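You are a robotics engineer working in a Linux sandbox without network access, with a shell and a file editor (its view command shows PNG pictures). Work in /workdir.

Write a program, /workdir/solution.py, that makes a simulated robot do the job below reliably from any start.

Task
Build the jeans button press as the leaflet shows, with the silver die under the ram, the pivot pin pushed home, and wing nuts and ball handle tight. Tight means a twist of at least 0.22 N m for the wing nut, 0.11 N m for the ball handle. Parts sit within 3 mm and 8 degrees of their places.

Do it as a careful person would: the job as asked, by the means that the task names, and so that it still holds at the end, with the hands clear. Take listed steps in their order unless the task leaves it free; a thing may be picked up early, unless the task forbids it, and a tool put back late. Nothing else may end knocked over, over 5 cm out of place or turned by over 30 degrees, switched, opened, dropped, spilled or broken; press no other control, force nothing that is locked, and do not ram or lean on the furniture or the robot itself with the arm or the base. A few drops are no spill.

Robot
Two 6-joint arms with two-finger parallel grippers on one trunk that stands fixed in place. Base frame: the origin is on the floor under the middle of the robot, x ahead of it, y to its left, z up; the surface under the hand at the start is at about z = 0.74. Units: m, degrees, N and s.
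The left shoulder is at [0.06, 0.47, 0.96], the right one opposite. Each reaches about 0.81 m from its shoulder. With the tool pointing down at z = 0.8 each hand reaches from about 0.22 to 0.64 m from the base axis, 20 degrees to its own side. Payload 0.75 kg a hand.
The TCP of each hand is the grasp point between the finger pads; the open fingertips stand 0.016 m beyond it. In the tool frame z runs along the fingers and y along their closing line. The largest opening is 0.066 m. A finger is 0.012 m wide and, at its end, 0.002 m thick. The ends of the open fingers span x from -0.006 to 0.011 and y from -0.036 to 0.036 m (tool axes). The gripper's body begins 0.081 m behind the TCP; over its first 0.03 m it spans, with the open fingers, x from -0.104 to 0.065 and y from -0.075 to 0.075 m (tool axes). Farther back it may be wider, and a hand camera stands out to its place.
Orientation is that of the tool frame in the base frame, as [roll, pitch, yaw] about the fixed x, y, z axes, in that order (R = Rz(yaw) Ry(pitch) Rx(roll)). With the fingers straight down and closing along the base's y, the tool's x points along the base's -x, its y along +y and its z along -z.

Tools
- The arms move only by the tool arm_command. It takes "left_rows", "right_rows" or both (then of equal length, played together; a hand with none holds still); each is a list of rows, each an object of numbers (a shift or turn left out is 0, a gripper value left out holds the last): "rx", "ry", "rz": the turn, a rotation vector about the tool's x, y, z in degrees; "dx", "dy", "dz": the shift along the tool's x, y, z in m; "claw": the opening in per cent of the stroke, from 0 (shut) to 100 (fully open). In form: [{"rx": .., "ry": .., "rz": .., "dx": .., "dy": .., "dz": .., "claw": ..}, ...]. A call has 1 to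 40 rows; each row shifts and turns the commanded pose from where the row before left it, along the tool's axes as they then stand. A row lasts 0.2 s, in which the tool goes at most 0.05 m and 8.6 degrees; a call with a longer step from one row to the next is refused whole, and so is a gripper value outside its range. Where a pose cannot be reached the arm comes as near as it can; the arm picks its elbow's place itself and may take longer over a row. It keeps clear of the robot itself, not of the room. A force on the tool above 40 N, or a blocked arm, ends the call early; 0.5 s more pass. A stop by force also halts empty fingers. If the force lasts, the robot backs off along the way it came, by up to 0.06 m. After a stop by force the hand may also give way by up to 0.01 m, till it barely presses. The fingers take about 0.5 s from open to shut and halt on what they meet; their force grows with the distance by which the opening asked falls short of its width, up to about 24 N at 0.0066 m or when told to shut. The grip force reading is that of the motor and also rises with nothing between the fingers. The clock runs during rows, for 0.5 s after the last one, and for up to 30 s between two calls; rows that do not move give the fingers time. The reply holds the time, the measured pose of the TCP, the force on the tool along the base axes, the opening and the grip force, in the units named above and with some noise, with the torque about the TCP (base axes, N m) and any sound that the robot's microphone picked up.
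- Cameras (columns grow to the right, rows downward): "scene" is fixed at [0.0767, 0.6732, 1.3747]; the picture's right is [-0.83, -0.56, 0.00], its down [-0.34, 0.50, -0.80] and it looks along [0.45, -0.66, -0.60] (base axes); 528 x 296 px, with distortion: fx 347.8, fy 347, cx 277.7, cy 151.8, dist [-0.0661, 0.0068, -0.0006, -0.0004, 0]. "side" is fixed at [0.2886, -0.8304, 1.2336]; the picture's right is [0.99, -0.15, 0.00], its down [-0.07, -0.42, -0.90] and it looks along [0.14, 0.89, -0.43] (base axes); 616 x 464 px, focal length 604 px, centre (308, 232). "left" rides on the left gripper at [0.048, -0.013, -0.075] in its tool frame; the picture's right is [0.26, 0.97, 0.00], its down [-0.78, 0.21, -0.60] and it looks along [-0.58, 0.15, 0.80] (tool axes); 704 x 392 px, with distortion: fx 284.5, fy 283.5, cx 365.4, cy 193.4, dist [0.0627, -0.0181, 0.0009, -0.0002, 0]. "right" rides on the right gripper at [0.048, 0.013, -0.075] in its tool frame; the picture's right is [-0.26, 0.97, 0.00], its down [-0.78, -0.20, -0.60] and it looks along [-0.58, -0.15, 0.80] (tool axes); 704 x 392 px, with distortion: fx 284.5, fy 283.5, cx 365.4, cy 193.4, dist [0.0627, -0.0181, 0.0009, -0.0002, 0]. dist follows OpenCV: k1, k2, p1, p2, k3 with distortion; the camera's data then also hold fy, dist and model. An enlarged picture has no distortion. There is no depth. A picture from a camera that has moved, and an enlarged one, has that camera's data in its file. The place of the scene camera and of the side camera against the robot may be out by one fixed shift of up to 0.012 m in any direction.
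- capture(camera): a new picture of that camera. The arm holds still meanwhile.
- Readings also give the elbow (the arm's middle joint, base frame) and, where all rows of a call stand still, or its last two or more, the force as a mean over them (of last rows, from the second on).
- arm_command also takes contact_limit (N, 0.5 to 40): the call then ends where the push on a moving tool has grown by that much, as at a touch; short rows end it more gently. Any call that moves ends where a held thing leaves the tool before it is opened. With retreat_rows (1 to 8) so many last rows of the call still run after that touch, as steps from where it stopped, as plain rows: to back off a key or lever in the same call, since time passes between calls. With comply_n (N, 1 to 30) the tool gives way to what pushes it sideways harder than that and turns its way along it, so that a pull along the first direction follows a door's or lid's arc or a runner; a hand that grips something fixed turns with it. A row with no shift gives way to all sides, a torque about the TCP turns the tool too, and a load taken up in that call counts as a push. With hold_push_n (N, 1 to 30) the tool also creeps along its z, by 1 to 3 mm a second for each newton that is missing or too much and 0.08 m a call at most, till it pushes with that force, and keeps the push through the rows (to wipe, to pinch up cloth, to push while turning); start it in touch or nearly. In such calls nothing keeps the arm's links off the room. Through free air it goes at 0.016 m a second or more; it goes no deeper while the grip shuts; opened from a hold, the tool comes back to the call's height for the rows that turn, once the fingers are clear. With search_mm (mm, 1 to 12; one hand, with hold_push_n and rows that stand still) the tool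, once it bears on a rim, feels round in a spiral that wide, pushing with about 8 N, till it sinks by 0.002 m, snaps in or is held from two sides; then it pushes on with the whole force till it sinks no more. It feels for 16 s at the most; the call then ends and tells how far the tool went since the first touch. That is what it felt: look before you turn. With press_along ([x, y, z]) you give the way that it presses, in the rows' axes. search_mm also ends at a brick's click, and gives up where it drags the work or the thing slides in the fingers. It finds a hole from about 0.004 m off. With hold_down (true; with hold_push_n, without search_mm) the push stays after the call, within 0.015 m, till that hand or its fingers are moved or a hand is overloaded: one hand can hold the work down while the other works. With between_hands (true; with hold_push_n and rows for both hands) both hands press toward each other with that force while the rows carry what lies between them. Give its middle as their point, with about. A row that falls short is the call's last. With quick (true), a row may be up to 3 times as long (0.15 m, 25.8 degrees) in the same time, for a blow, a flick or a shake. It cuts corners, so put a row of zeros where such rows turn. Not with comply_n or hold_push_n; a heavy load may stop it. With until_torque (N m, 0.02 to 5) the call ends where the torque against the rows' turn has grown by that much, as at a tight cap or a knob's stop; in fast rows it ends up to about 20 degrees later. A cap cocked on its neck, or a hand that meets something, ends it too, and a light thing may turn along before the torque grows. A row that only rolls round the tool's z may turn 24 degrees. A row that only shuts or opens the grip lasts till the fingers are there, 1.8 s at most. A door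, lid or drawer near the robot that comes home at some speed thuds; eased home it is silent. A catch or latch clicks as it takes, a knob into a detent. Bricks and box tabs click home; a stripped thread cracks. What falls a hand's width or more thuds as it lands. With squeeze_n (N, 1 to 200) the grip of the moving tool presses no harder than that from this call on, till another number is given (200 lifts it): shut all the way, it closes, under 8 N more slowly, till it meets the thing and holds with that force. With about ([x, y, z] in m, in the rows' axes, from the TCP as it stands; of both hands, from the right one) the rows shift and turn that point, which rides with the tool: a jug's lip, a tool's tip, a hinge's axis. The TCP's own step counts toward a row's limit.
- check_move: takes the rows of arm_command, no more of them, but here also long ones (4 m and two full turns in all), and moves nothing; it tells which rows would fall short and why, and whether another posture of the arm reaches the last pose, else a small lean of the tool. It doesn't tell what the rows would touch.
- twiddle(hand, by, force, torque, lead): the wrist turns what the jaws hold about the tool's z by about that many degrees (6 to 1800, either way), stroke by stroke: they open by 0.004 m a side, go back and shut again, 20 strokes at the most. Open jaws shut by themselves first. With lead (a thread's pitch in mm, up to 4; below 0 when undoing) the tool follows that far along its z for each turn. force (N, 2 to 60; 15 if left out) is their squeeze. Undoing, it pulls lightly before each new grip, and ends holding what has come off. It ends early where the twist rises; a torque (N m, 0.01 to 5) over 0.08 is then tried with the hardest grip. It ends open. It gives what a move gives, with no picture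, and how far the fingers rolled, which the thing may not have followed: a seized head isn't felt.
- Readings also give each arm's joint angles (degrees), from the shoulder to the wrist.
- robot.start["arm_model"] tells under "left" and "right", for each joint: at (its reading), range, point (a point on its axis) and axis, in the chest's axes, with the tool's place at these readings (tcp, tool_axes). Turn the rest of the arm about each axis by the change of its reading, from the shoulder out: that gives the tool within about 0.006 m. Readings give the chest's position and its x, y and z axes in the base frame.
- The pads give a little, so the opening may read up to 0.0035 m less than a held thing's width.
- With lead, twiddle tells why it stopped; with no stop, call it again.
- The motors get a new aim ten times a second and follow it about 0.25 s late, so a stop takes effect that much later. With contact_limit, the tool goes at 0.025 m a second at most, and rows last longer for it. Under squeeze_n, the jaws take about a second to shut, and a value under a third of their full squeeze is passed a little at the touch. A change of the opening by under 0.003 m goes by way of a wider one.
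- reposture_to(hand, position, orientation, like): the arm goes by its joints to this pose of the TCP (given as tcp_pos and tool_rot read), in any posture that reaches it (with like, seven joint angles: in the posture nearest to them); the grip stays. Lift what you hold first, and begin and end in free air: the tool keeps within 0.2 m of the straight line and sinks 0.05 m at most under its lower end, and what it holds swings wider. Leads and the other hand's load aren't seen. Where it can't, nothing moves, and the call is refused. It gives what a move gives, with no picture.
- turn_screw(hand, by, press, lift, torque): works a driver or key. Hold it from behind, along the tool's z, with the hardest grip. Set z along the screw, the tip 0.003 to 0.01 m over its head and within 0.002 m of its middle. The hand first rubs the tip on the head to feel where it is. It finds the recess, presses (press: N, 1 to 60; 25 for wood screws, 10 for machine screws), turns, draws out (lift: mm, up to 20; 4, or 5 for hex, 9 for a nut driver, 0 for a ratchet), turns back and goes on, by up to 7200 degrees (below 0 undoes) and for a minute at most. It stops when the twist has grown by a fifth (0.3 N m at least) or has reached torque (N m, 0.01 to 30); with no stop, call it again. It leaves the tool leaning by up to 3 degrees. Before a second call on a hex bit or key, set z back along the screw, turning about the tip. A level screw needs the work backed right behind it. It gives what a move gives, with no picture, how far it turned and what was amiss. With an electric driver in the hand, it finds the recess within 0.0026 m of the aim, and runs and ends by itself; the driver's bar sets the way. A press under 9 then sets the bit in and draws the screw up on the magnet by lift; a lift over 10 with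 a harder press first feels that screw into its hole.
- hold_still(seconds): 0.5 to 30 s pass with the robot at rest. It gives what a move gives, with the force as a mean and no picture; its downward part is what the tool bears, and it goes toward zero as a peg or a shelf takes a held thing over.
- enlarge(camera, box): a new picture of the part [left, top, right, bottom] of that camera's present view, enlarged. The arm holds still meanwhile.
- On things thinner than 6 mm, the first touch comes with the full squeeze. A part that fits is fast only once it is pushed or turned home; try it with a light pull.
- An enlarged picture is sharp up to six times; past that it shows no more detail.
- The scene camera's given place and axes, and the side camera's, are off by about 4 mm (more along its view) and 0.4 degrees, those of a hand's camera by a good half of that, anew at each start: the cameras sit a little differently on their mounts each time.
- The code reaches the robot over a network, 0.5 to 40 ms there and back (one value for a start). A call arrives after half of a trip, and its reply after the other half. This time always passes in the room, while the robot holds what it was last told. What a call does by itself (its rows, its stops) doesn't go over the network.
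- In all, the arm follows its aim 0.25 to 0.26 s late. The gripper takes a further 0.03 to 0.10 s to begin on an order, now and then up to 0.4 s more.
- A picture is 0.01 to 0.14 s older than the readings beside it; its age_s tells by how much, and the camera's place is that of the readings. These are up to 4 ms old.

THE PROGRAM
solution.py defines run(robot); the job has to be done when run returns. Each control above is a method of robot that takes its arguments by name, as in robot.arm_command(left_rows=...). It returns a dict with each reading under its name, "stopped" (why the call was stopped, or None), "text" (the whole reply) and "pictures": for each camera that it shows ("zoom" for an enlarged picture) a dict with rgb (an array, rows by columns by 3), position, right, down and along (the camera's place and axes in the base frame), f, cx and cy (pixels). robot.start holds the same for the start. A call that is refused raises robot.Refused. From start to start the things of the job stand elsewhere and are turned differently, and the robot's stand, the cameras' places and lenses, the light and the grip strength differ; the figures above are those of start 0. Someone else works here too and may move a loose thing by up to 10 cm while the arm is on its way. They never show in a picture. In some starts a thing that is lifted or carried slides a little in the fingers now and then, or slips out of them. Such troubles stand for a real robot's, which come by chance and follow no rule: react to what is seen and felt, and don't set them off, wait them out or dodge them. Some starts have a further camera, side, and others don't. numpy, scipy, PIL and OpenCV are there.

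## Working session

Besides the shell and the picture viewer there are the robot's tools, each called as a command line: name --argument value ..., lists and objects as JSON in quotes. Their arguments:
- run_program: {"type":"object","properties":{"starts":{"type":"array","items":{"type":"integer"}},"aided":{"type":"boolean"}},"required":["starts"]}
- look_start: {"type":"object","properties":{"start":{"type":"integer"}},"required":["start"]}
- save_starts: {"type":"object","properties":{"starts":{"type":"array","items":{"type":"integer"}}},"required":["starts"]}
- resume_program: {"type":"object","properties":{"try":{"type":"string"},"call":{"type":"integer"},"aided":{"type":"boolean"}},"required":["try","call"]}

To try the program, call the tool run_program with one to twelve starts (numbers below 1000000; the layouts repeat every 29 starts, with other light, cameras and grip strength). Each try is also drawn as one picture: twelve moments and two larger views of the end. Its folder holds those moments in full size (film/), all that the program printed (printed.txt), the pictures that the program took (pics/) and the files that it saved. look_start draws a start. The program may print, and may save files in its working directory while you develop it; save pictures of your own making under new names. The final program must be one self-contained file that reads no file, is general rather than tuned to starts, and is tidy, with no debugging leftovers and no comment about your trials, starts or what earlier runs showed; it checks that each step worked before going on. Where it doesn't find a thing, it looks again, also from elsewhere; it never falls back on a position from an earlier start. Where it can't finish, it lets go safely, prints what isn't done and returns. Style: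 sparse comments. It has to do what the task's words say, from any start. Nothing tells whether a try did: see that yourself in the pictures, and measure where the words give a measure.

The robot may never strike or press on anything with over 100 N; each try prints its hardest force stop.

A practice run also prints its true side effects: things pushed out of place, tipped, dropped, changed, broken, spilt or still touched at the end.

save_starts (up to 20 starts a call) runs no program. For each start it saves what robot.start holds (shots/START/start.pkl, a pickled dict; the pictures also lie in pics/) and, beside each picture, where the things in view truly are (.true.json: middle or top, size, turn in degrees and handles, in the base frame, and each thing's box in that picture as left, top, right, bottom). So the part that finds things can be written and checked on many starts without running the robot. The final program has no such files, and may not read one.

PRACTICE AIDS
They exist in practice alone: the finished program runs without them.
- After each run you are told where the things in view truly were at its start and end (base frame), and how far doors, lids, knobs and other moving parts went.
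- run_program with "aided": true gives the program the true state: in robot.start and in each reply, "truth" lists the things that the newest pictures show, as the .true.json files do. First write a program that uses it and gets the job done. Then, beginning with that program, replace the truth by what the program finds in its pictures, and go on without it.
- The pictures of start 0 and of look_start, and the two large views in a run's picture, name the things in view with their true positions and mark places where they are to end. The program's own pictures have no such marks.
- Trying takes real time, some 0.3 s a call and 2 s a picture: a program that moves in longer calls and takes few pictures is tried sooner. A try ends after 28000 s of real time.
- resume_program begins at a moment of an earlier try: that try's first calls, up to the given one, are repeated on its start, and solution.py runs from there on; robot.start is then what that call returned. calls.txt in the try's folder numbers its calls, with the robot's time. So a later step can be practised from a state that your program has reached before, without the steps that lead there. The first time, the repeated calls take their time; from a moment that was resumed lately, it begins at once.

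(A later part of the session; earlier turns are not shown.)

```bash
cd /workdir && sed -n 700,1072p src/job.py
```

```text
                if arm.width > 0.001:
                    self.set_aside(arm, part)
                    continue
                arm.held = None
            if self.space(arm).gap(arm.tool, arm.width) < 0.015:
                arm.jaws(self.widest(arm, [arm.tool], arm.width + 0.008 * (arm.width > 0.001)))
                self.withdraw(arm)
            if part and np.linalg.norm(part.T[:3, 3] - part.seat.P[:3, 3]) < part.seat.depth + 0.025:
                with contextlib.suppress(Setback):
                    self.leave_seated(arm, part)

    def set_aside(self, arm, part):
        stance = arm.stance
        way, off = unit(stance.rise), stance.P[:3, 3] + stance.rise - part.T[:3, 3]
        if off @ way > 0 and np.linalg.norm(np.cross(off, way)) < 0.03:
            if part.kind in TIGHT and np.linalg.norm(part.T[:3, 3] - part.seat.P[:3, 3]) < 0.01 and self.threaded(arm, part):
                return self.leave_seated(arm, part)
            self.lift(arm, way * (off @ way))
        self.put_down(part, plan_put(self.scene, part, arm))


class Builder(Handler):
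    """Builds the press."""

    def axis(self, part):
        return pose(part.seat.P[:3, :3], part.T[:3, 3])

    def watch(self, arm, part, reach=0.005):
        """Measures a part on its stud."""
        seat, nut = part.seat, part.kind == 'wing nut'
        starts = [at(part.T, 0, 0, 0, rot_z(spin * DEG)) for spin in range(15, 180, 15) if nut]
        starts += [matched(at(seat.P, 0, y, z), part.T) for y in ((0,) if nut else (0, -5, 5)) for z in (0, 3, 6)]
        T, share, count = self.refit(arm, part, leeway((2, 2, 1), (0.4, 0.4, 12)), reach, starts, 0.62 if nut else 0.5)
        if share > 0.38:
            part.T = matched(pose(seat.P[:3, :3], T[:3, 3]), T)
            note('  watch: off', (T[:3, 3] - seat.P[:3, 3]) * 1e3)
        elif count >= 45:
            part.built = False
            self.confirm(arm, part)
            part.built = True
            raise Setback('the %s was not to be seen from the hand that turns it' % part.kind)

    def come_to(self, arm, part, q, opening):
        """Brings an arm near a part on its stud, and measures that part from there."""
        self.use(arm)
        self.go(arm, q)
        arm.jaws(opening)
        self.aim(arm, part.seat.target, part.centre)
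        self.watch(arm, part, 0.005 if part.kind == 'wing nut' else 0.008)

    def enter(self, ball, orbit, spin):
        """Brings the open fingers round the ball."""
        arm, T = orbit.arm, orbit.pose(self.axis(ball), spin)
        self.come_to(arm, ball, arm.solve(shifted(T, -T[:3, 2] * 0.035), orbit.joints(self.axis(ball), spin))[0], orbit.hold.width + SLACK)
        self.reach(arm, orbit.pose(self.axis(ball), spin), 0.035)

    def grip(self, orbit):
        orbit.arm.jaws(0)
        if abs(orbit.arm.width - orbit.hold.width) > 0.004:
            raise Setback('missed the ball')

    def tighten(self, turner, S, spin, goal):
        """Turns on in small steps till the twist is reached or the stroke ends; returns the spin and the greatest steady twist."""
        arm, twists, least = turner.arm, [0.0, 0.0], turner.arm.width - 0.0035
        while spin > turner.low and min(twists[-2:]) < goal and len(twists) < (34 if max(twists[-3:]) > 0.12 else 16) and arm.width > least:
            before, spin = turner.joints(S, spin), spin - (1 if twists[-1] >= goal else 4) * DEG
            q = turner.joints(S, spin)
            low, high = arm.band(q)
            arm.order(q + np.where(np.abs(q - before) < 0.1 * DEG, (low + high) / 2, np.where(q > before, high, low)))
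            twists.append(turner.twist)
        note('  twists', ' '.join('%.2f' % t for t in twists[2:]), 'width', arm.width * 1e3, 'miss', (arm.fk(turner.joints(S, spin)) - arm.tool)[:3, 3] * 1e3)
        arm.resync()
        return spin, max(map(min, zip(twists, twists[1:])))

    def screw_nut(self, nut):
        for _ in range(5):
            if not nut.snug:
                self.run_nut_down(nut)
            twist = self.tighten_nut(nut)
            nut.snug = twist > 0.2
            if twist > 1.45 * TIGHT[nut.kind]:
                return
        raise Setback('the wing nut does not get tight')

    def come_over(self, nut, fork, spin):
        nut.forks.append(fork)
        T = fork.pose(nut.T, spin, fork.OPENING)
        note('  ' + type(fork).__name__, fork.arm.side, fork.tilt / DEG, fork.yaw / DEG, fork.high / DEG, fork.price, 'slope', T[2, 1])
        self.come_to(fork.arm, nut, fork.arm.solve(shifted(T, -T[:3, 2] * 0.035))[0], fork.OPENING)

    def run_nut_down(self, nut):
        """Turns a wing nut on by half turns till it comes to a stop on its washer."""
        fork = plan_fork([self.space(arm, nut) for arm in self.arms], nut.seat.P, nut.forks)
        arm, spin, stops = fork.arm, fork.high - 90 * DEG, 0
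        self.come_over(nut, fork, spin)
        self.reach(arm, fork.pose(nut.T, spin, PASSING), 0.035)
        for count in range(22):
            S, wings, near = nut.T, fork.wings(nut.T), nut.height < 0.0015 or nut.turns > 5
            # Near the washer the strokes end at two places in turn, so that wings that have stayed behind look it.
            start, end, quick = min(wings - 15 * DEG, fork.high), fork.low + 30 * DEG * (near and count % 2), count > 0 and not near
            arm.drive(fork.way(S, spin, start, PASSING), pace=0.08, free=False, quick=True)
            arm.settle(fork.pose(S, start, PASSING), 0.002, fork.point(PASSING), 4)
            arm.jaws(DRIVING)
            try:
                arm.drive(fork.way(S, start, end, DRIVING), pace=0.08 if quick else 0.03, free=False, until_torque=0.16 if near else 0.22, quick=quick)
                spin, stiff = end, fork.twist > 0.25
            except Halted as halt:
                spin, stiff = fork.spin, not isinstance(halt, Parted)
            note('  stroke', count, 'near' if near else '', 'STIFF' if stiff else '', 'from', (fork.high - start) / DEG, 'by', (start - spin) / DEG, 'twist %.2f' % fork.twist, 'width', arm.width * 1e3,
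                 'miss', arm.miss(fork.pose(S, spin, DRIVING), fork.point(DRIVING))[0] * 1e3)
            turns = max(wings - LAG - spin, 0) / (2 * math.pi)
            nut.turns += turns
            nut.T = due = at(S, 0, 0, -np.clip(nut.height, 0, PITCH * turns) * 1000, rot_z(-2 * math.pi * turns))
            arm.drive(fork.way(S, spin, spin + 20 * DEG, PASSING), pace=0.03, free=False)
            spin += 20 * DEG
            arm.jaws(PASSING)
            if stiff or near or count % 4 == 0:
                self.aim(arm, nut.seat.target, nut.centre)
                self.watch(arm, nut)
                lag = wrap(2 * (heading(nut.T) - heading(due))) / 2
                stops = stops + 1 if stiff or abs(lag) > 19 * DEG else 0
                note('  lag', lag / DEG, 'turns', nut.turns)
                tell(nut.kind)
                if stiff and (nut.turns > 5 or nut.height < 0.0025) or stops > (1 if nut.turns > 6.9 or nut.height < 0.0003 else 6):
                    break
        if stiff:
            nut.forks.pop()
        self.withdraw(arm, 0.035)

    def tighten_nut(self, nut):
        """One stroke with the fingers shut on the hub; returns the twist that was reached."""
        wrench = plan_wrench([self.space(arm, nut) for arm in self.arms], nut.T, nut.forks)
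        arm, wings = wrench.arm, heading(nut.T)
        self.come_over(nut, wrench, wrench.high)
        change = wrap(2 * (heading(nut.T) - wings)) / 2
        if abs(change) > 25 * DEG:
            raise Setback('the wings do not stand as expected')
        wrench.high, wrench.low = wrench.high + change, wrench.low + change
        self.reach(arm, wrench.pose(nut.T, wrench.high, wrench.OPENING), 0.035)
        arm.jaws(0.0165)
        arm.slide(shifted(arm.tool, -UP * 0.002), pace=0.003, free=False)
        arm.jaws(0)
        note('  hub', arm.width * 1e3, 'miss', arm.miss(wrench.pose(nut.T, wrench.high, wrench.OPENING), TIP)[0] * 1e3)
        if not 0.011 < arm.width < 0.021:
            raise Setback('missed the hub of the wing nut')
        spin, twist = self.tighten(wrench, shifted(nut.T, -UP * 0.003), wrench.high, 1.85 * TIGHT[nut.kind])
        if twist < 0.12 and arm.width > 0.011:
            nut.forks.pop()
        nut.T = nut.T @ pose(rot_z(min(spin + 20 * DEG - wrench.high, 0)))
        arm.jaws(wrench.OPENING + 0.004)
        self.withdraw(arm, 0.035)
        self.watch(arm, nut)
        tell(nut.kind)
        return twist

    def screw_ball(self, ball):
        """Runs the ball down its stud stroke by stroke, and tightens it."""
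        choices = orbits([self.space(arm, ball) for arm in self.arms], ball.seat.P)
        orbit = max(choices, key=lambda orbit: min((orbit.high - orbit.low) / DEG, 240) - 20 * orbit.price
                    - 40 * sum(orbit.hold.resembles(other) for other in ball.failed))
        ball.failed.append(orbit.hold)
        note('  orbit', orbit.hold.arm.side, orbit.hold.pitch / DEG, orbit.hold.flip, (orbit.high - orbit.low) / DEG, orbit.price)
        arm = orbit.arm
        self.enter(ball, orbit, orbit.high)
        skews, idle, stiff, firm = [], [JOINT_DRAG], False, 0
        while ball.turns < 14:
            S, drag = self.axis(ball), np.median(idle[-7:])
            arm.settle(orbit.pose(S, orbit.high), 0.0013, tries=4)
            self.grip(orbit)
            if stiff:
                spin, twist = self.tighten(orbit, S, orbit.high, drag + 1.7 * TIGHT[ball.kind])
                arm.jaws(orbit.hold.width + SLACK)
                firm = firm + 1 if twist > drag + 1.3 * TIGHT[ball.kind] else 0
                if firm > 2 or firm and twist >= drag + 1.7 * TIGHT[ball.kind] and ball.turns > 5.5:
                    return self.withdraw(arm, 0.035)
            else:
                spin, twist = self.run_down(orbit, S, np.mean(skews or [np.zeros(3)], 0), 150 if ball.turns < 4.3 else 60, drag + 0.1)
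            note('  stroke', ball.turns, 'stiff' if stiff else '', 'by', (orbit.high - spin) / DEG, 'twist %.2f' % twist, 'drag %.2f' % drag, 'miss', arm.miss(orbit.pose(S, spin), TIP)[0] * 1e3)
            ball.turns += max(orbit.high - spin, 0.1) / (2 * math.pi)
            stiff = twist > drag + 0.1
            idle += [twist] * (not stiff)
            gauging = len(skews) < 2 and spin == orbit.low
            if gauging:
                self.watch(arm, ball)
            last = self.axis(ball)
            arm.drive(orbit.way(last, spin, orbit.high), pace=0.03)
            self.watch(arm, ball)
            if gauging:
                skews.append((last - self.axis(ball))[:3, 3] * (1, 1, 0))
            tell(ball.kind)
        raise Setback('the ball does not get tight')

    def run_down(self, orbit, S, skew, longest, limit):
        """One quick stroke, in pieces of at most so many degrees, till the twist passes the limit; returns the last spin and twist."""
        arm, spin = orbit.arm, orbit.high
        for end in np.linspace(orbit.high, orbit.low, 2 + int((orbit.high - orbit.low) / (longest * DEG)))[1:]:
            try:
                arm.drive(orbit.way(S, spin, end, skew), pace=0.03, free=False, until_torque=0.15)
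                spin, twist = end, orbit.twist
            except Halted:
                arm.resync()
                spin, twist = spin + 0.5 - (spin + 0.5 - heading(inv(S) @ arm.tool @ orbit.hold.G)) % (2 * math.pi), 1.0
            note('   piece', (orbit.high - spin) / DEG, twist)
            if twist > limit:
                break
        arm.jaws(orbit.hold.width + SLACK)
        return spin, twist

    def measure_pin(self, pin, arm):
        """How far the pin stands out from home, as seen from this arm's pose or else from another."""
        seat, frame = pin.seat, self.scene.frame
        for arm in itertools.chain([arm] if arm else [], self.viewers(apply(seat.P, (0, 0, 0.045)), 3)):
            self.aim(arm, frame, apply(seat.P, (0, 0, 0.03)))
            view = arm.zoom(apply(seat.P, [(0, 0, 0.02), (0, 0, 0.08)]), 0.015)
            T, share = fit_pin(view, seat.P, self.blockers(pin, view.T[:3, 3], seat.P)) if view else (None, 0)
            if share > 0.45:
                pin.T = T
                short = (apply(inv(seat.P) @ T, (0, 0, 0.041)) - (0, 0, 0.041))
                note('  pin', short * 1e3, share)
                tell('pin', 'lever')
                return short[2]
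            note('  pin not seen', share)
        pin.built, pin.doubtful = False, True
        raise Setback('the pin is not in the fork')

    def push_home(self, pin):
        """Pushes the pin on with the fingertips, then squeezes its head toward the far cheek, which puts no load on the press."""
        frame, arm, home = self.scene.frame, next((arm for arm in self.arms if not arm.parked), None), False
        for _ in range(6):
            short = self.measure_pin(pin, arm)
            if home and short < 0.0025:
                return
            pinch = short < 0.0125
            arm, local, q = plan_pin([self.space(arm, pin) for arm in self.arms], frame.T, pinch, max(short, 0))
            self.use(arm)
            self.go(arm, q)
            arm.jaws(STROKE if pinch else 0, 200 if pinch else 10)
            self.aim(arm, frame, apply(frame.T, local[:3, 3]))
            T, way = frame.T @ local, pin.seat.way
            if pinch:
                self.reach(arm, shifted(T, -way * short / 2), 0.04)
                arm.jaws(0.046 + short / 2)
                arm.slide(T, pace=0.003, free=False)
                arm.jaws(0.039)
                note('  pinch', arm.width * 1e3)
                home = 0.0443 < arm.width < 0.0475
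                arm.resync()
                arm.jaws(0.058)
            else:
                self.reach(arm, shifted(T, -way * (short + 0.005)), 0.04)
                arm.slide(shifted(T, -way * 0.003), pace=0.003, free=False)
                note('  shove', arm.miss(T, TIP)[0] * 1e3)
                arm.slide(shifted(arm.tool, -way * 0.008), pace=0.004)
            self.withdraw(arm)
        raise Setback('the pin does not go home')

    def find_lever(self):
        """Measures the lever on the press from a distance; returns the arm that looked."""
        lever = self.scene.lever
        for arm in self.viewers(apply(lever.T, (0.01, 0, 0.02)), 3):
            if self.aim(arm, lever, apply(lever.T, (0.05, 0, 0.01) if not self.scene.pin.built else (-0.04, 0, 0.01))):
                tell('lever', 'ball', 'pin')
                return arm
        lever.built, lever.doubtful = self.scene.pin.built, not self.scene.pin.built
        raise Setback('the lever is not to be seen in the fork')

    def align_lever(self):
        """Shifts the lever along the fork till the holes for the pin meet."""
        lever = self.scene.lever
        if not lever.built:
            self.mount(lever)
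        for turn in range(4):
            self.find_lever()
            off = (inv(lever.seat.P) @ lever.T)[0, 3]
            note('  lever along', off * 1e3)
            if abs(off) < 0.0013 + 0.0002 * turn or turn == 3:
                return
            stance = plan_grip(self.scene, self.arms, lever)
            arm, hold = stance.hold.arm, stance.hold
            self.use(arm)
            self.go(arm, stance.q_entry)
            arm.jaws(stance.opening + 0.006)
            self.aim(arm, self.scene.frame, lever.centre)
            self.reach(arm, lever.T @ inv(hold.G), hold.entry)
            arm.resync()
            arm.jaws(0)
            if abs(arm.width - hold.width) < 0.003:
                arm.settle(shifted(arm.tool, -lever.seat.P[:3, 0] * off), 0.0005, TIP)
                arm.resync()
            arm.jaws(stance.opening + 0.006)
            self.withdraw(arm, hold.entry)

    def centre_lever(self, ball):
        """Sets the lever straight in its fork, where turning the ball has left it to one side."""
        lever = self.scene.lever
        for turn in range(3):
            arm = self.find_lever()
            off = apply(inv(lever.seat.P) @ lever.T, (-0.072, 0, 0))[1]
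            note('  lever off', off * 1e3)
            if abs(off) < 0.002 or turn == 2:
                return arm
            orbit = min(orbits([self.space(arm, ball) for arm in self.arms], ball.seat.P), key=lambda orbit: orbit.price)
            arm, spin = orbit.arm, (orbit.high + orbit.low) / 2
            self.enter(ball, orbit, spin)
            T = orbit.pose(self.axis(ball), spin)
            self.grip(orbit)
            arm.settle(shifted(T, -lever.seat.P[:3, 1] * off), 0.0006, tries=6)
            arm.resync()
            arm.jaws(orbit.hold.width + SLACK)
            self.withdraw(arm, 0.035)

    def mount(self, part):
        """One step of the leaflet, from however far it has got."""
        if part.T is None:
            self.seek([part])
        if part.T is None:
            raise Setback('the %s is not to be found' % part.kind)
        if not part.built:
            if part.kind == 'pin':
                self.align_lever()
            self.insert(part)
            checkpoint(self, '%din' % self.scene.parts.index(part))
        if part.kind == 'wing nut':
            self.screw_nut(part)
        elif part.kind == 'pin':
            self.push_home(part)
        elif part.kind == 'ball':
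            self.screw_ball(part)

    def look_over(self):
        pin, ball = self.scene.parts[-2:]
        if self.measure_pin(pin, self.centre_lever(ball)) > 0.0025:
            self.push_home(pin)

    def persist(self, step, *arguments):
        """Carries a step out, taking it up again after each setback; returns whether it worked."""
        for attempt in range(7):
            try:
                if attempt and step != self.survey:
                    self.let_go()
                    if self.scene.base.doubtful:
                        self.seek_press()
                    self.seek([part for part in self.scene.parts if part.doubtful])
                step(*arguments)
                return True
            except Exception as trouble:
                print('setback:', trouble)
                blame(trouble)
        return False

    def finish(self):
        """Leaves the hands empty and clear."""
        for _ in range(3):
                if any(arm.held or not arm.in_step for arm in self.arms):
                    self.let_go()
                return self.use(None)
            for arm in self.arms:
                    if not arm.parked:
                        self.withdraw(arm)

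    def build(self):
        """Does the job; returns what is left undone."""
        undone = list(self.scene.parts)
        if self.persist(self.survey):
            checkpoint(self, 'survey')
            self.persist(self.stage)
            while undone and self.persist(self.mount, undone[0]):
                undone.pop(0)
        checked = not undone and self.persist(self.look_over)
        self.finish()
        return [part.kind for part in undone] + ['the last check'] * (not checked)
```

```bash
cd /workdir && cat src/devlog.py; cat q1.py
```

```text
import pickle as _pk, time as _tm, traceback as _tb
_LOG = []


def note(*a):
    _LOG.append(f'[{ROBOT.n}] ' + ' '.join(np.array2string(x, precision=1, suppress_small=True, max_line_width=200) if isinstance(x, np.ndarray) else f'{x:.3g}' if isinstance(x, float) else str(x) for x in a))


_STASH = []


def stash(**k):
    _STASH.append(dict(k, n=ROBOT.n))


_seen0 = Arm._seen
def _seen1(self, picture):
    v = _seen0(self, picture); v.n = ROBOT.n
    return v
Arm._seen = _seen1

NAMES = {'press base': 'base', 'press frame': 'frame', 'button die': 'silver die', 'rivet die': 'brass die', 'eyelet die': 'black die', 'return spring': 'spring', 'press ram': 'ram', 'press lever': 'lever', 'pivot pin': 'pin', 'ball handle': 'ball', 'washer': 'washer', 'wing nut': 'wing nut'}


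def tell(*kinds):
    """true places relative to the base, in the frame's axes (mm)"""
    b = ROBOT.known.get('press base')
    if not b: return
    for t in ROBOT.truth or []:
        if NAMES.get(t['name']) in kinds and np.abs(np.subtract(t['centre'], b['centre'])[:2] / (.06, .13)).max() < 1:
            d = (np.array(t['centre']) - b['centre']) * 1e3
            d = rot_z(-np.radians(b['yaw'])) @ d - (5, 13, 1)
            note('   TRUE', NAMES[t['name']], d, 'yaw', t['yaw'] - b['yaw'], 'tilt', t.get('tilt'), '| base', np.array(b['centre']) * 1e3, b['yaw'])


def blame(trouble):
    ROBOT.save(); note('SETBACK', trouble, '' if isinstance(trouble, Setback) else _tb.format_exc()[-900:])


def checkpoint(b, name):
    S = dict(n=ROBOT.n, arms=[{k: v for k, v in a.__dict__.items() if k not in ('robot', 'chain', 'held', 'hold', 'stance')} for a in b.arms],
             held=[a.held and (b.scene.parts.index(a.held[0]), a.held[1], (a.hold.kind, a.hold.grip, a.hold.pitch, a.hold.flip)) for a in b.arms],
             parts=[{k: v for k, v in p.__dict__.items() if k not in ('shape', 'seat', 'failed', 'forks')} for p in [b.scene.board, b.scene.holders, b.scene.base] + b.scene.parts],
             start=ROBOT.start0, known=ROBOT.known)
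    _pk.dump(S, open(f'state_{name}.pkl', 'wb')); note('checkpoint', name)


def restore(robot, path):
    S = _pk.load(open(path, 'rb')); now = robot.start
    robot.start = robot.start0 = S['start']; robot.known = S['known']; robot.n = S['n']
    b = Builder(robot)
    for a, d, h in zip(b.arms, S['arms'], S['held']):
        a.__dict__.update(d); a.adopt(np.r_[a.errors, 0, 0][:17]); a.take(now); a.held = h and (b.scene.parts[h[0]], h[1]); a.hold = h and Hold(a, *h[2])
    for p, d in zip([b.scene.board, b.scene.holders, b.scene.base] + b.scene.parts, S['parts']): p.__dict__.update(d)
    return b


class Overtime(BaseException):
    pass


class Logged:
    limit = 1e9
    def __init__(self, robot):
        self._r = robot; self.start = self.start0 = robot.start; self.Refused = robot.Refused; self.log = []; self.n = 0
        self.log.append((0, 'start', {}, self._slim(robot.start))); self.truth = robot.start.get('truth'); self.clock = 0
        self.known = {t['name']: t for t in self.truth or []}; self.all = list(self.truth or []); self.last = None
    def _slim(self, r):
        o = {k: v for k, v in r.items() if k != 'pictures'}
        o['pictures'] = {k: {a: b for a, b in p.items() if a != 'rgb'} for k, p in r.get('pictures', {}).items()}
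        return o
    def __getattr__(self, name):
        f = getattr(self._r, name)
        def call(**kw):
            if self.clock > self.limit:
                self.limit = 1e9
                raise Overtime
            r = f(**kw)
            self.n += 1
            self.log.append((self.n, name, kw, self._slim(r)))
            if 'truth' in r and r.get('pictures'):
                self.truth = r['truth']; self.known.update({t['name']: t for t in self.truth}); self.all += self.truth
            self.clock = r.get('clock', self.clock)
            if 'left_force' in r: self.last = r
            extra = [l for l in r['text'].split('\n') if l and not l.startswith(('clock', 'left_', 'right_', 'chest', 'left j', 'right j', 'truth'))] if 'clock' in r else []
            if extra or r.get('stopped'): note('   >>', name, r.get('stopped'), ' | '.join(extra)[:400])
            return r
        return call
    def save(self):
        _pk.dump(self.log, open('log.pkl', 'wb')); _pk.dump(_STASH, open('stash.pkl', 'wb')); open('notes.txt', 'w').write('\n'.join(_LOG) + '\n')


def run(robot):
    global ROBOT
    ROBOT = Logged(robot)
    try: main(ROBOT)
    except Exception: note(_tb.format_exc()); print(_tb.format_exc()[-600:])
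    finally:
        note('cpu', _tm.process_time(), 'clock', ROBOT.clock); ROBOT.save()
import sys; sys.argv=sys.argv[:1]
exec(open('mock.py').read())
def load(s):
    global M,R
    path=next(p for p in (f'runs/038_start{s}/state_survey.pkl',f'tmp/survey_{s}.pkl',f'runs/034_start{s}/state_survey.pkl') if os.path.exists(p))
    S=pickle.load(open(path,'rb')); M=Mock(S['start']); R=g['ROBOT']=Logged(M); g['_LOG'].clear()
    b=Builder(R)
    for a,d in zip(b.arms,S['arms']):
        a.__dict__.update(d); a.adopt(np.r_[a.errors,0,0][:17]); a.q=b.parking(a); a.aim=a.chain.fk(a.q); a.parked=True; a.learnt*=0
    for p,d in zip([b.scene.board,b.scene.holders,b.scene.base]+b.scene.parts,S['parts']): p.T=d['T']
    M.bind(b)
    return b
```

```bash
cd /workdir && cat src/plan.py
```

```text
class Hold:
    """One way to have a part in the fingers; G is the part's pose in the tool's frame."""

    def __init__(self, arm, kind, grip, pitch, flip):
        centre, axis, width, depth, self.price = grip
        y = unit(axis)
        z = rot(y * pitch) @ ((0, 1, 0) if y[2] else -UP)
        R = np.column_stack([np.cross(y * flip, z), y * flip, z])
        self.G = inv(pose(R, (centre - R @ (3.2, 0, 16.5 - depth)) / 1000))
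        self.arm, self.kind, self.grip, self.pitch, self.flip = arm, kind, grip, pitch, flip
        self.centre, self.width = np.divide(centre, 1000), width / 1000
        self.corners = np.vstack([fingers(round(width) + 6).corners, palm(-arm.sign).corners])

    def resembles(self, other):
        return (self.arm, self.grip, self.flip) == (other.arm, other.grip, other.flip) and abs(self.pitch - other.pitch) < 15 * DEG

    def fits(self):
        own, shut = apply(self.G, SHAPES[self.kind].skin), fingers(round(self.width * 1000) + 3)
        return min(shape.gap(own + (0, 0, back)).min() for shape in (shut, palm(-self.arm.sign)) for back in (0, 0.01, 0.025)) > 0

    def entry(self):
        """How far back the fingers are clear of the part."""
        own = apply(self.G, SHAPES[self.kind].skin)
        return max(0.04, 0.028 - own[np.abs(own[:, :2]).max(1) < 0.04, 2].min())


def holds(arm, kind):
    pitches = range(-170 if kind in ('frame', 'lever') else 0, 181, 10)
    return [Hold(arm, kind, grip, pitch * DEG, flip) for grip in GRIPS[kind] for pitch in pitches for flip in (1, -1)]


def strain(arm, T, near=None):
    """How awkward one pose or many are for fine work; about 1 near a limit."""
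    q, stretch, spare = arm.solve(T, near)
    bend, rise = np.abs(q[..., 4]), T[..., 2, 2]
    cost = ((np.maximum(np.maximum(stretch - 0.54, 0.27 - stretch), 0) / 0.045) ** 2 + (np.maximum(30 * DEG - bend, 0) / (18 * DEG)) ** 2
            + (np.maximum(14 * DEG - spare, 0) / (10 * DEG)) ** 2 + 0.5 * (1 + rise) + 0.05 * q[..., 3] ** 2)
    return np.where((bend < 5 * DEG) | (spare < 1 * DEG) | (stretch > 0.595) | (stretch < 0.16) | (rise > 0.2), np.inf, cost)


class Stance:
    """The arm with a hold on a part that lies at P: it comes along its fingers and leaves by rise, or the other way round."""

    def __init__(self, hold, P, rise, slack):
        self.hold, self.P, self.rise, self.opening = hold, P, rise, hold.width + 2 * slack
        self.T = P @ inv(hold.G)
        self.entry, self.lifted = shifted(self.T, -self.T[:3, 2] * hold.entry), shifted(self.T, rise)
        self.q = hold.arm.solve(self.T)[0]
        self.q_entry, self.q_lifted = (hold.arm.ik(T, self.q) for T in (self.entry, self.lifted))
        self.q_over = self.q_lifted
        if hold.kind == 'frame' and self.q_lifted is not None:
            self.q_lifted = hold.arm.turned_to(self.q[:3] - (0, 0, rise[2] / Chain.FORE), self.T[:3, :3], self.q)
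            self.q_over = hold.arm.solve(shifted(self.T, 0.6 * rise), self.q)[0] - np.radians([0, 3, 0, 0, 0, 0])

    def widen(self, P):
        """Opens the fingers so far that they pass a part that lies askew at P; False if they cannot."""
        own = apply(inv(self.T) @ P, SHAPES[self.hold.kind].skin)
        while self.opening < STROKE - 0.002:
            if min(fingers(round(self.opening * 1000)).gap(own + (0, 0, back)).min() for back in (0, 0.008, 0.02)) > 0.003:
                return True
            self.opening += 0.003
        return False

    def price(self, space):
        """What narrow gaps and an awkward way in or out cost."""
        hold = self.hold
        if not hold.fits or any(q is None or np.abs(q - self.q).max() > 0.8 for q in (self.q_entry, self.q_lifted, self.q_over)):
            return math.inf
        gap = space.forearm(self.q)
        for T, opening in ((self.T, self.opening), (self.T, hold.width), (self.entry, self.opening),
                           (between(self.T, self.entry, 0.4), self.opening), (self.lifted, hold.width)):
            gap = min(gap, space.gap(T, opening))
            if gap < 0.0003:
                return math.inf
        toil = max(hold.arm.toil(self.q, (hold.kind, hold.G)) - 0.92, 0)
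        return 1.5 * (max(0.006 - gap, 0) / 0.005) ** 2 + 0.3 * min(float(strain(hold.arm, self.lifted, self.q)), 10) + 4 * toil


class Station:
    """A place where a part is picked up or put down: the poses that will do, and the cost of each hold on each."""

    def __init__(self, P, rise, spins, slack, price=0.0, seat=None):
        self.P, self.rise, self.slack, self.price, self.seat = P, np.asarray(rise, float), slack, price, seat
        self.poses = [P @ pose(rot_z(2 * math.pi * k / spins)) for k in range(spins)]
        self.prices, self.plain = [0.0] * spins, spins
        self.stances = {}

    def loosen(self, askew=False):
        """Adds grips that are a little high; with askew also those that turn the lever as the fingers shut."""
        for height in (0.0015, 0.003):
            self.poses += [shifted(P, UP * height) for P in self.poses[:self.plain]]
            self.prices += [0.8 + 500 * height] * self.plain
        centre = apply(self.P, np.divide(GRIPS['lever'][0][0], 1000))
        for yaw, roll, height in itertools.product((0, -15, 15, -25, 25, -35, 35, -45, 45) * askew, (0, -8, 8, -16, 16, -24, 24), (0, 2)):
            P = turned(turned(self.P, centre, self.P[:3, 0] * roll * DEG), centre, UP * yaw * DEG)
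            self.poses.append(shifted(P, UP * (height + abs(roll) / 10) / 1000))
            self.prices.append(1 + (yaw / 25) ** 2 + (roll / 14) ** 2 + height)
        return self

    def rate(self, grips, spaces):
        self.spaces, self.costs = spaces, []
        for arm, group in itertools.groupby(grips, lambda hold: hold.arm):
            group = list(group)
            T = np.array(self.poses)[None] @ np.array([inv(hold.G) for hold in group])[:, None]
            cost = strain(arm, T) + np.array([hold.price for hold in group])[:, None] + self.prices
            lowest = (T[..., 2, :3] @ np.array([hold.corners.T for hold in group])).min(-1) + T[..., 2, 3]
            cost[lowest < spaces[arm].scene.level(self.P[:3, 3])] = np.inf
            if self.seat:
                ray = T[..., :3, :3] @ unit((0, 0, 0.012) - arm.lens[:3, 3])
                cost += 0.8 * (1 - np.abs(ray @ unit(self.rise)))
            self.costs.append(cost)
        self.costs = np.vstack(self.costs)
        return self

    def check(self, grips, h):
        """Checks the cheapest pose for a hold against the room; returns its stance if that had been done before."""
        k, hold = int(self.costs[h].argmin()), grips[h]
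        if (h, k) in self.stances:
            return self.stances[h, k]
        space = self.spaces[hold.arm]
        stance = self.stances[h, k] = Stance(hold, self.poses[k], self.rise, self.slack)
        if k >= 3 * self.plain and not (stance.widen(self.P) and space.gap_of(SHAPES[hold.kind], stance.P, False) > 0.004):
            self.costs[h, k] = math.inf
        else:
            self.costs[h, k] += stance.price(space)
        if self.seat and self.costs[h, k] < math.inf:
            self.costs[h, k] += self.seat(stance, space)
        return None


def cheapest_chain(stations, grips, fewest, most):
    """The cost of the best way from the first station to the last in so many legs, and its first pick and put."""
    least = np.array([station.costs.min(1) for station in stations])
    prices, last = np.array([station.price for station in stations]), len(stations) - 1
    no_first_put, no_pick = np.zeros(least.shape), np.zeros(least.shape)

    @functools.lru_cache(None)
    def linked(source, goal, h):
        hold, ends = grips[h], (stations[source].check(grips, h).q_lifted, stations[goal].check(grips, h).q_over)
        return hold.kind != 'frame' or stations[source].spaces[hold.arm].carry(*ends, hold, hold.G) is not None

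    while True:
        spent, layers = np.r_[0, np.full(last, np.inf)], []
        for legs in range(1, most + 1):
            picked = spent[:, None] + least + no_pick
            put = picked.min(0) + least + prices[:, None] + (no_first_put if legs == 1 else 0)
            layers.append((put[last].min() if legs >= fewest else math.inf, picked.argmin(0), put.argmin(1)))
            spent = np.r_[np.inf, put[1:last].min(1), np.inf]
        count = int(np.argmin([layer[0] for layer in layers]))
        if layers[count][0] == math.inf:
            return math.inf, None, None
        chain, k = [], last
        for _, source, hold in layers[count::-1]:
            chain.insert(0, (source[hold[k]], k, hold[k]))
            k = chain[0][0]
        ends = [(last, chain[-1][2])] + [(k, h) for *both, h in chain for k in both]
        unchecked = next(((k, h) for k, h in ends if stations[k].check(grips, h) is None), None)
        if unchecked:
            least[unchecked] = stations[unchecked[0]].costs[unchecked[1]].min()
            continue
        source, goal, h = next((leg for leg in chain[::-1] if not linked(*leg)), (None,) * 3)
        if source is None:
            return (layers[count][0], *(stations[k].check(grips, chain[0][2]) for k in chain[0][:2]))
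        (no_pick[source] if source else no_first_put[goal])[h] = math.inf


def free_stations(scene, kind, space):
    """Stations on free parts of the board at which a part can be put down to be gripped anew."""
    shape, found = SHAPES[kind], []
    taken = cKDTree(space.points[:, :2])
    for way, price in PAUSES[kind]:
        count = 1 if way == (0, 0) and kind not in SPINS else 18
        for yaw in np.arange(count) * 2 * math.pi / count:
            P = shifted(scene.board.T @ lying(kind, way, yaw), UP * 0.002 * (kind == 'washer'))
            foot = apply(P, shape.skin)[:, :2]
            foot = foot[np.unique(np.round(foot / 0.008), axis=0, return_index=True)[1]]
            for xs, ys in itertools.product(*CELLS):
                places = np.array(list(itertools.product(xs, ys))) / 100
                room = np.minimum(taken.query(foot + places[:, None], distance_upper_bound=0.05)[0].min(1), 0.05)
                room[np.any(np.abs(foot + places[:, None] - scene.board.T[:2, 3]) > (0.205, 0.335), (1, 2))] = 0
                if room.max() > 0.014:
                    station = Station(shifted(P, (*places[room.argmax()], 0)), UP * LIFT, SPINS.get(kind, 12 if count > 1 else 24),
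                                      0.005, 2.5 + price + 0.012 / room.max())
                    found.append(station.loosen() if price > 2 else station)
    return found


def plan_transfer(scene, arms, part, goal, coming=None):
    """The first pick and put on a part's way to the goal station, and whether that put is the last.

    With coming, the points of what is yet to be built: the move that gets the part out from behind it, or None if it can stay.
    """
    points = scene.points(part)
    now = {arm: Space(scene, arm, points) for arm in arms}
    later = now if coming is None else {arm: Space(scene, arm, np.vstack([points, coming])) for arm in arms}
    grips = [hold for arm in arms for hold in holds(arm, part.kind)]
    for hold in grips:
        hold.price += 1.2 * sum(hold.resembles(other) for other in part.failed)

    def start(spaces):
        P = part.T @ pose(rot_z(-math.atan(part.T[2, 0] / part.T[2, 1]))) if rolls(part.kind, part.T) else part.T
        return Station(P, UP * LIFT, SPINS.get(part.kind, 24), 0.005).loosen(part.kind == 'lever').rate(grips, spaces)

    first = start(later)
    cost, pick, put = cheapest_chain([first, goal.rate(grips, later)], grips, 1, 1)
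    if cost > 5.5:
        pauses = [station.rate(grips, later) for station in free_stations(scene, part.kind, later[arms[0]])]
        cost, pick, put = cheapest_chain([first] + pauses + [goal], grips, 1, 3)
        if coming is not None:
            sooner, pick, put = cheapest_chain([start(now)] + pauses + [goal], grips, 2, 3)
            note('stage?', part.kind, cost, sooner)
            if sooner < cost - 0.2:
                return pick, put, False
    if coming is not None:
        return None
    if pick is None:
        scene.doubt(part)
        raise Setback('no way to grip the ' + part.kind)
    note('plan', part.kind, pick.hold.arm.side, pick.hold.grip[:2], round(pick.hold.pitch / DEG), pick.hold.flip, cost, put in goal.stances.values())
    return pick, put, put in goal.stances.values()


def plan_grip(scene, arms, part):
    """A stance at which a part can be gripped where it is."""
    grips = [hold for arm in arms for hold in holds(arm, part.kind)]
    station = Station(part.T, UP * 0.005, 1, 0.005).rate(grips, {arm: Space(scene, arm, scene.points(part)) for arm in arms})
    while station.costs.min() < math.inf:
        stance = station.check(grips, int(station.costs.min(1).argmin()))
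        if stance:
            return stance
    raise Setback('no way to grip the ' + part.kind)


def plan_put(scene, part, arm):
    """A stance at which a held part can be put down out of the way."""
    spaces, hold = {arm: Space(scene, arm, scene.points(part))}, arm.hold
    stations = [station.rate([hold], spaces) for station in free_stations(scene, part.kind, spaces[arm])]
    while True:
        station = min(stations, key=lambda station: station.costs.min() + station.price, default=None)
        if station is None or station.costs.min() == math.inf:
            raise Setback('no place to put the %s down' % part.kind)
        stance = station.check([hold], 0)
        if stance and (not arm.heavy or spaces[arm].carry(arm.q, stance.q_over, hold, arm.held[1])):
            return stance
        if stance:
            station.costs.flat[station.costs.argmin()] = math.inf


ARC = 6 * DEG
SLACK = 0.012
# The openings at which the fingers drive the wings and pass them, and how far the wings then lag behind the tool.
DRIVING, PASSING, LAG = 0.021, 0.043, 52 * DEG


def arc(space, T, q, S, opening, steps, margin=0.003):
    """Joint waypoints that take the tool from T clockwise round the z axis of S as far as there is room."""
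    path = []
    for k in range(1, steps + 1):
        U = turned(T, S[:3, 3], -S[:3, 2] * k * ARC)
        before, q = q, space.arm.ik(U, q, 0.59, 5 * DEG)
        if q is None or np.abs(q - before).max() > 0.4 or abs(q[4]) < 14 * DEG or min(space.gap(U, opening), space.forearm(q)) < margin:
            break
        path.append(q)
    return path


class Orbit:
    """An arc round the ball's axis along which an arm can turn it with one hold: from the spin high down to low."""

    def __init__(self, hold, high, path, price):
        self.hold, self.arm, self.path, self.price = hold, hold.arm, path, price
        self.high, self.low = high, high - ARC * (len(path) - 1)

    @property
    def twist(self):
        """The torque about the vertical: the mean of two ways to reckon it."""
        return (self.arm.torque[2] - self.arm.twist / self.arm.told[2, 2]) / 2

    def pose(self, S, spin):
        return S @ pose(rot_z(spin)) @ inv(self.hold.G)

    def joints(self, S, spin):
        return self.arm.solve(self.pose(S, spin), self.path[int(np.clip((self.high - spin) / ARC, 0, len(self.path) - 1))])[0]

    def way(self, S, start, end, skew=np.zeros(3)):
        """Joint waypoints between two spins; over the whole arc the axis shifts by skew."""
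        return [self.joints(shifted(S, skew * (self.high - spin) / (self.high - self.low)), spin)
                for spin in np.linspace(start, end, 2 + int(abs(end - start) / ARC))[1:]]


def above(spaces, S):
    return [Space(space.scene, space.arm, space.points[space.points[:, 2] > S[2, 3] + 0.009]) for space in spaces]


def orbits(spaces, S):
    found = []
    for space, pitch, flip in itertools.product(above(spaces, S), (0, 6, 12, 18, 24, 30, 37, 45, 55), (1, -1)):
        hold = Hold(space.arm, 'ball', GRIPS['ball'][0], pitch * DEG, flip)
        poses = np.array([S @ pose(rot_z(-k * ARC)) @ inv(hold.G) for k in range(60)])
        cost, (q, stretch, spare) = strain(space.arm, poses), space.arm.solve(poses)
        _, far, left = space.arm.solve(poses @ pose(None, (0, 0, -0.035)))
        cost[(stretch > 0.587) | (far > 0.594) | (np.minimum(spare, left) < 4 * DEG)] = np.inf
        cost += [c < 4 and 4 * max(1.4 - 200 * min(space.gap(T, hold.width + SLACK), space.forearm(j)), 0) ** 2 for c, T, j in zip(cost, poses, q)]
        for limit in (1.5, 4):
            linked = (np.abs(q - np.roll(q, -1, 0)).max(1) < 0.3) & (cost < limit) & np.roll(cost < limit, -1)
            for first in np.flatnonzero(linked & ~np.roll(linked, 1)):
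                k = (first + np.arange(min(np.argmin(np.roll(linked, -first)), 50) + 1)) % 60
                if len(k) > 4:
                    found.append(Orbit(hold, -first * ARC, q[k], cost[k].mean() + 0.3 * cost[k].max() + 0.03 * max(pitch - 24, 0)))
    if not found:
        raise Setback('no way to turn the ball')
    return found


class Fork:
    """The parted fingers as a fork that drives a nut by its wings: the tool leans clear of the frame and rolls about its own axis."""

    HEIGHT, OPENING = 0.011, PASSING

    def __init__(self, arm, tilt, yaw):
        self.arm, self.tilt, self.yaw = arm, tilt, yaw
        self.lean = rot(rot_z(yaw)[:, 1] * tilt)
        self.high = self.low = self.price = None

    @property
    def twist(self):
        return self.arm.twist * math.cos(self.tilt)

    @property
    def spin(self):
        x = self.lean.T @ self.arm.tool[:3, 0]
        return self.low - 1 + (math.atan2(x[1], x[0]) - self.low + 1) % (2 * math.pi)

    def tips(self, opening):
        """How high the fingertips are in the mean, for the lower one to stay above the washer."""
        return max(0.0045, (opening / 2 + 0.003) * math.sin(self.tilt))

    def point(self, opening):
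        """The point of the tool that lies on the nut's axis."""
        return TIP - (0, 0, (self.HEIGHT - self.tips(opening)) / math.cos(self.tilt))

    def pose(self, S, spin, opening):
        R = self.lean @ rot_z(spin) * (1, -1, -1)
        return pose(R, S[:3, 3] + UP * self.HEIGHT - R @ self.point(opening))

    def joints(self, S, spin, opening=DRIVING):
        roll = self.arm.solve(self.pose(S, spin, opening), self.arm.q)[0][5]
        return self.arm.reaching(self.point(opening), S[:3, 3] + UP * self.HEIGHT, roll)

    def way(self, S, start, end, opening):
        return [self.joints(S, spin, opening) for spin in np.linspace(start, end, 2 + int(abs(end - start) / (22 * DEG)))]

    def wings(self, S):
        """The highest spin of the wings behind which the fingers can still close in."""
        return self.high + 42 * DEG - (self.high + 42 * DEG - heading(S)) % math.pi

    def awkwardness(self, poses, shunned):
        cost = np.max([strain(self.arm, poses @ pose(None, (0, 0, -back))) * share for back, share in ((0, 1), (0.035, 0.5))], 0)
        return cost + (self.tilt / (17 * DEG)) ** 2 + 2 * sum(
            type(other) is type(self) and other.arm is self.arm and angle_between(self.lean, other.lean) < 0.15 for other in shunned)

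    def narrowness(self, space, poses, q):
        return np.array([5 * max(1 - min(space.gap(T, self.OPENING), space.forearm(j)) / 0.0065, 0) ** 2 for T, j in zip(poses, q)])


class Wrench(Fork):
    """The fingers shut on the nut's hub, where the wings cannot slip past them; good for a short stroke from the spin high."""

    HEIGHT, OPENING = 0.006, 0.028

    def __init__(self, arm, tilt, yaw, high):
        super().__init__(arm, tilt, yaw)
        self.high, self.low = high, high - 80 * DEG

    def tips(self, opening):
        across, along = np.abs(self.lean @ rot_z(self.high))[2, :2]
        return 0.005 * across + max(0.0025, 0.009 * along + 0.001, (opening / 2 + 0.002) * along - 0.001)


def plan_fork(spaces, S, shunned):
    """The best fork with room for strokes of half a turn."""
    options, spins = [], -np.arange(36) * 10 * DEG
    for space, tilt, yaw in itertools.product(above(spaces, S), range(6, 40, 3), range(0, 360, 15)):
        fork = Fork(space.arm, tilt * DEG, yaw * DEG)
        poses = np.array([fork.pose(S, spin, PASSING) for spin in spins])
        cost = fork.awkwardness(poses, shunned)
        options.append((cost.min(), cost, fork, space, poses))
    best, windows = None, (np.arange(36)[:, None] + np.arange(24)) % 36
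    for least, cost, fork, space, poses in sorted(options, key=lambda option: option[0]):
        if least >= (best.price if best else math.inf):
            break
        q = space.arm.solve(poses)[0]
        cost += fork.narrowness(space, poses, q)
        # A stroke should end where the leaning fingers do not ride up on the wings.
        riding = (fork.tilt / (20 * DEG) * np.sin(spins - 230 * DEG - fork.yaw - 22 * DEG)) ** 2
        prices = np.where(np.abs(np.diff(q[windows], axis=1)).max((1, 2)) < 0.4, cost[windows].max(1) + 0.8 * riding, np.inf)
        first = prices.argmin()
        fork.high, fork.low, fork.price = spins[first], spins[first] - 230 * DEG, prices[first]
        if fork.price < (best.price if best else least + 7):
            best = fork
    if best is None:
        raise Setback('no way to turn the wing nut')
    return best


def plan_wrench(spaces, S, shunned):
    """The best wrench for a nut whose wings stand as in S."""
    options, best = [], None
    for space, tilt, yaw, half in itertools.product(above(spaces, S), range(3, 34, 3), range(0, 360, 15), (0, math.pi)):
        wrench = Wrench(space.arm, tilt * DEG, yaw * DEG, heading(S) + half - 20 * DEG)
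        poses = np.array([wrench.pose(S, spin, wrench.OPENING) for spin in np.linspace(wrench.high, wrench.low + 15 * DEG, 5)])
        cost = wrench.awkwardness(poses, shunned) + (poses[0, 2, 1] / 0.3) ** 2 + (poses[0, 2, 1] / 0.28) ** 6 + 0.3 * space.arm.parked
        options.append((cost.max(), cost, wrench, space, poses))
    for least, cost, wrench, space, poses in sorted(options, key=lambda option: option[0]):
        if least >= (best.price if best else math.inf):
            break
        q = space.arm.solve(poses)[0]
        narrow = wrench.narrowness(space, poses, q)
        wrench.price = np.max(cost + narrow)
        if narrow.max() < 5 and np.abs(np.diff(q, axis=0)).max() < 0.5 and wrench.price < (best.price if best else math.inf):
            best = wrench
    if best is None:
        raise Setback('no way to tighten the wing nut')
    return best


def plan_pin(spaces, frame, pinch, short):
    """An arm, its pose in the frame's axes when it has got the pin home, and the joint angles from which it sets out.

    Its fingers span the pin's head and the far cheek beside the pin's tip, or without pinch stand shut behind the head.
    """
    options = []
    for space, pitch, flip in itertools.product(spaces, range(-90, 91, 10), (1, -1)):
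        out = rot_y(pitch * DEG) @ UP
        y = unit(5 * out + (0, 46, 0)) * flip if pinch else np.cross(out, (0, flip, 0))
        z = -unit(out - y * (out @ y))
        R = np.column_stack([np.cross(y, z), y, z])
        tip = (28, -9.5, 158.2) + 3.5 * out if pinch else (28, -40.5, 158.2) - 4 * out
        local = pose(R, tip / 1000 - R @ TIP)
        T = frame @ local
        first = shifted(T, -frame[:3, 1] * (short / 2 if pinch else short + 0.005))
        q = space.arm.ik(shifted(first, -T[:3, 2] * 0.04), space.arm.solve(T)[0])
        if q is not None and min(space.gap(first, STROKE * pinch), space.gap(T, STROKE * pinch), space.forearm(q)) > 0.001:
            options.append((float(strain(space.arm, T)) + (pitch / 90) ** 2, space.arm, local, q))
    if min([math.inf] + [option[0] for option in options]) == math.inf:
        raise Setback('no way to push the pin')
    return min(options, key=lambda option: option[0])[1:]
```

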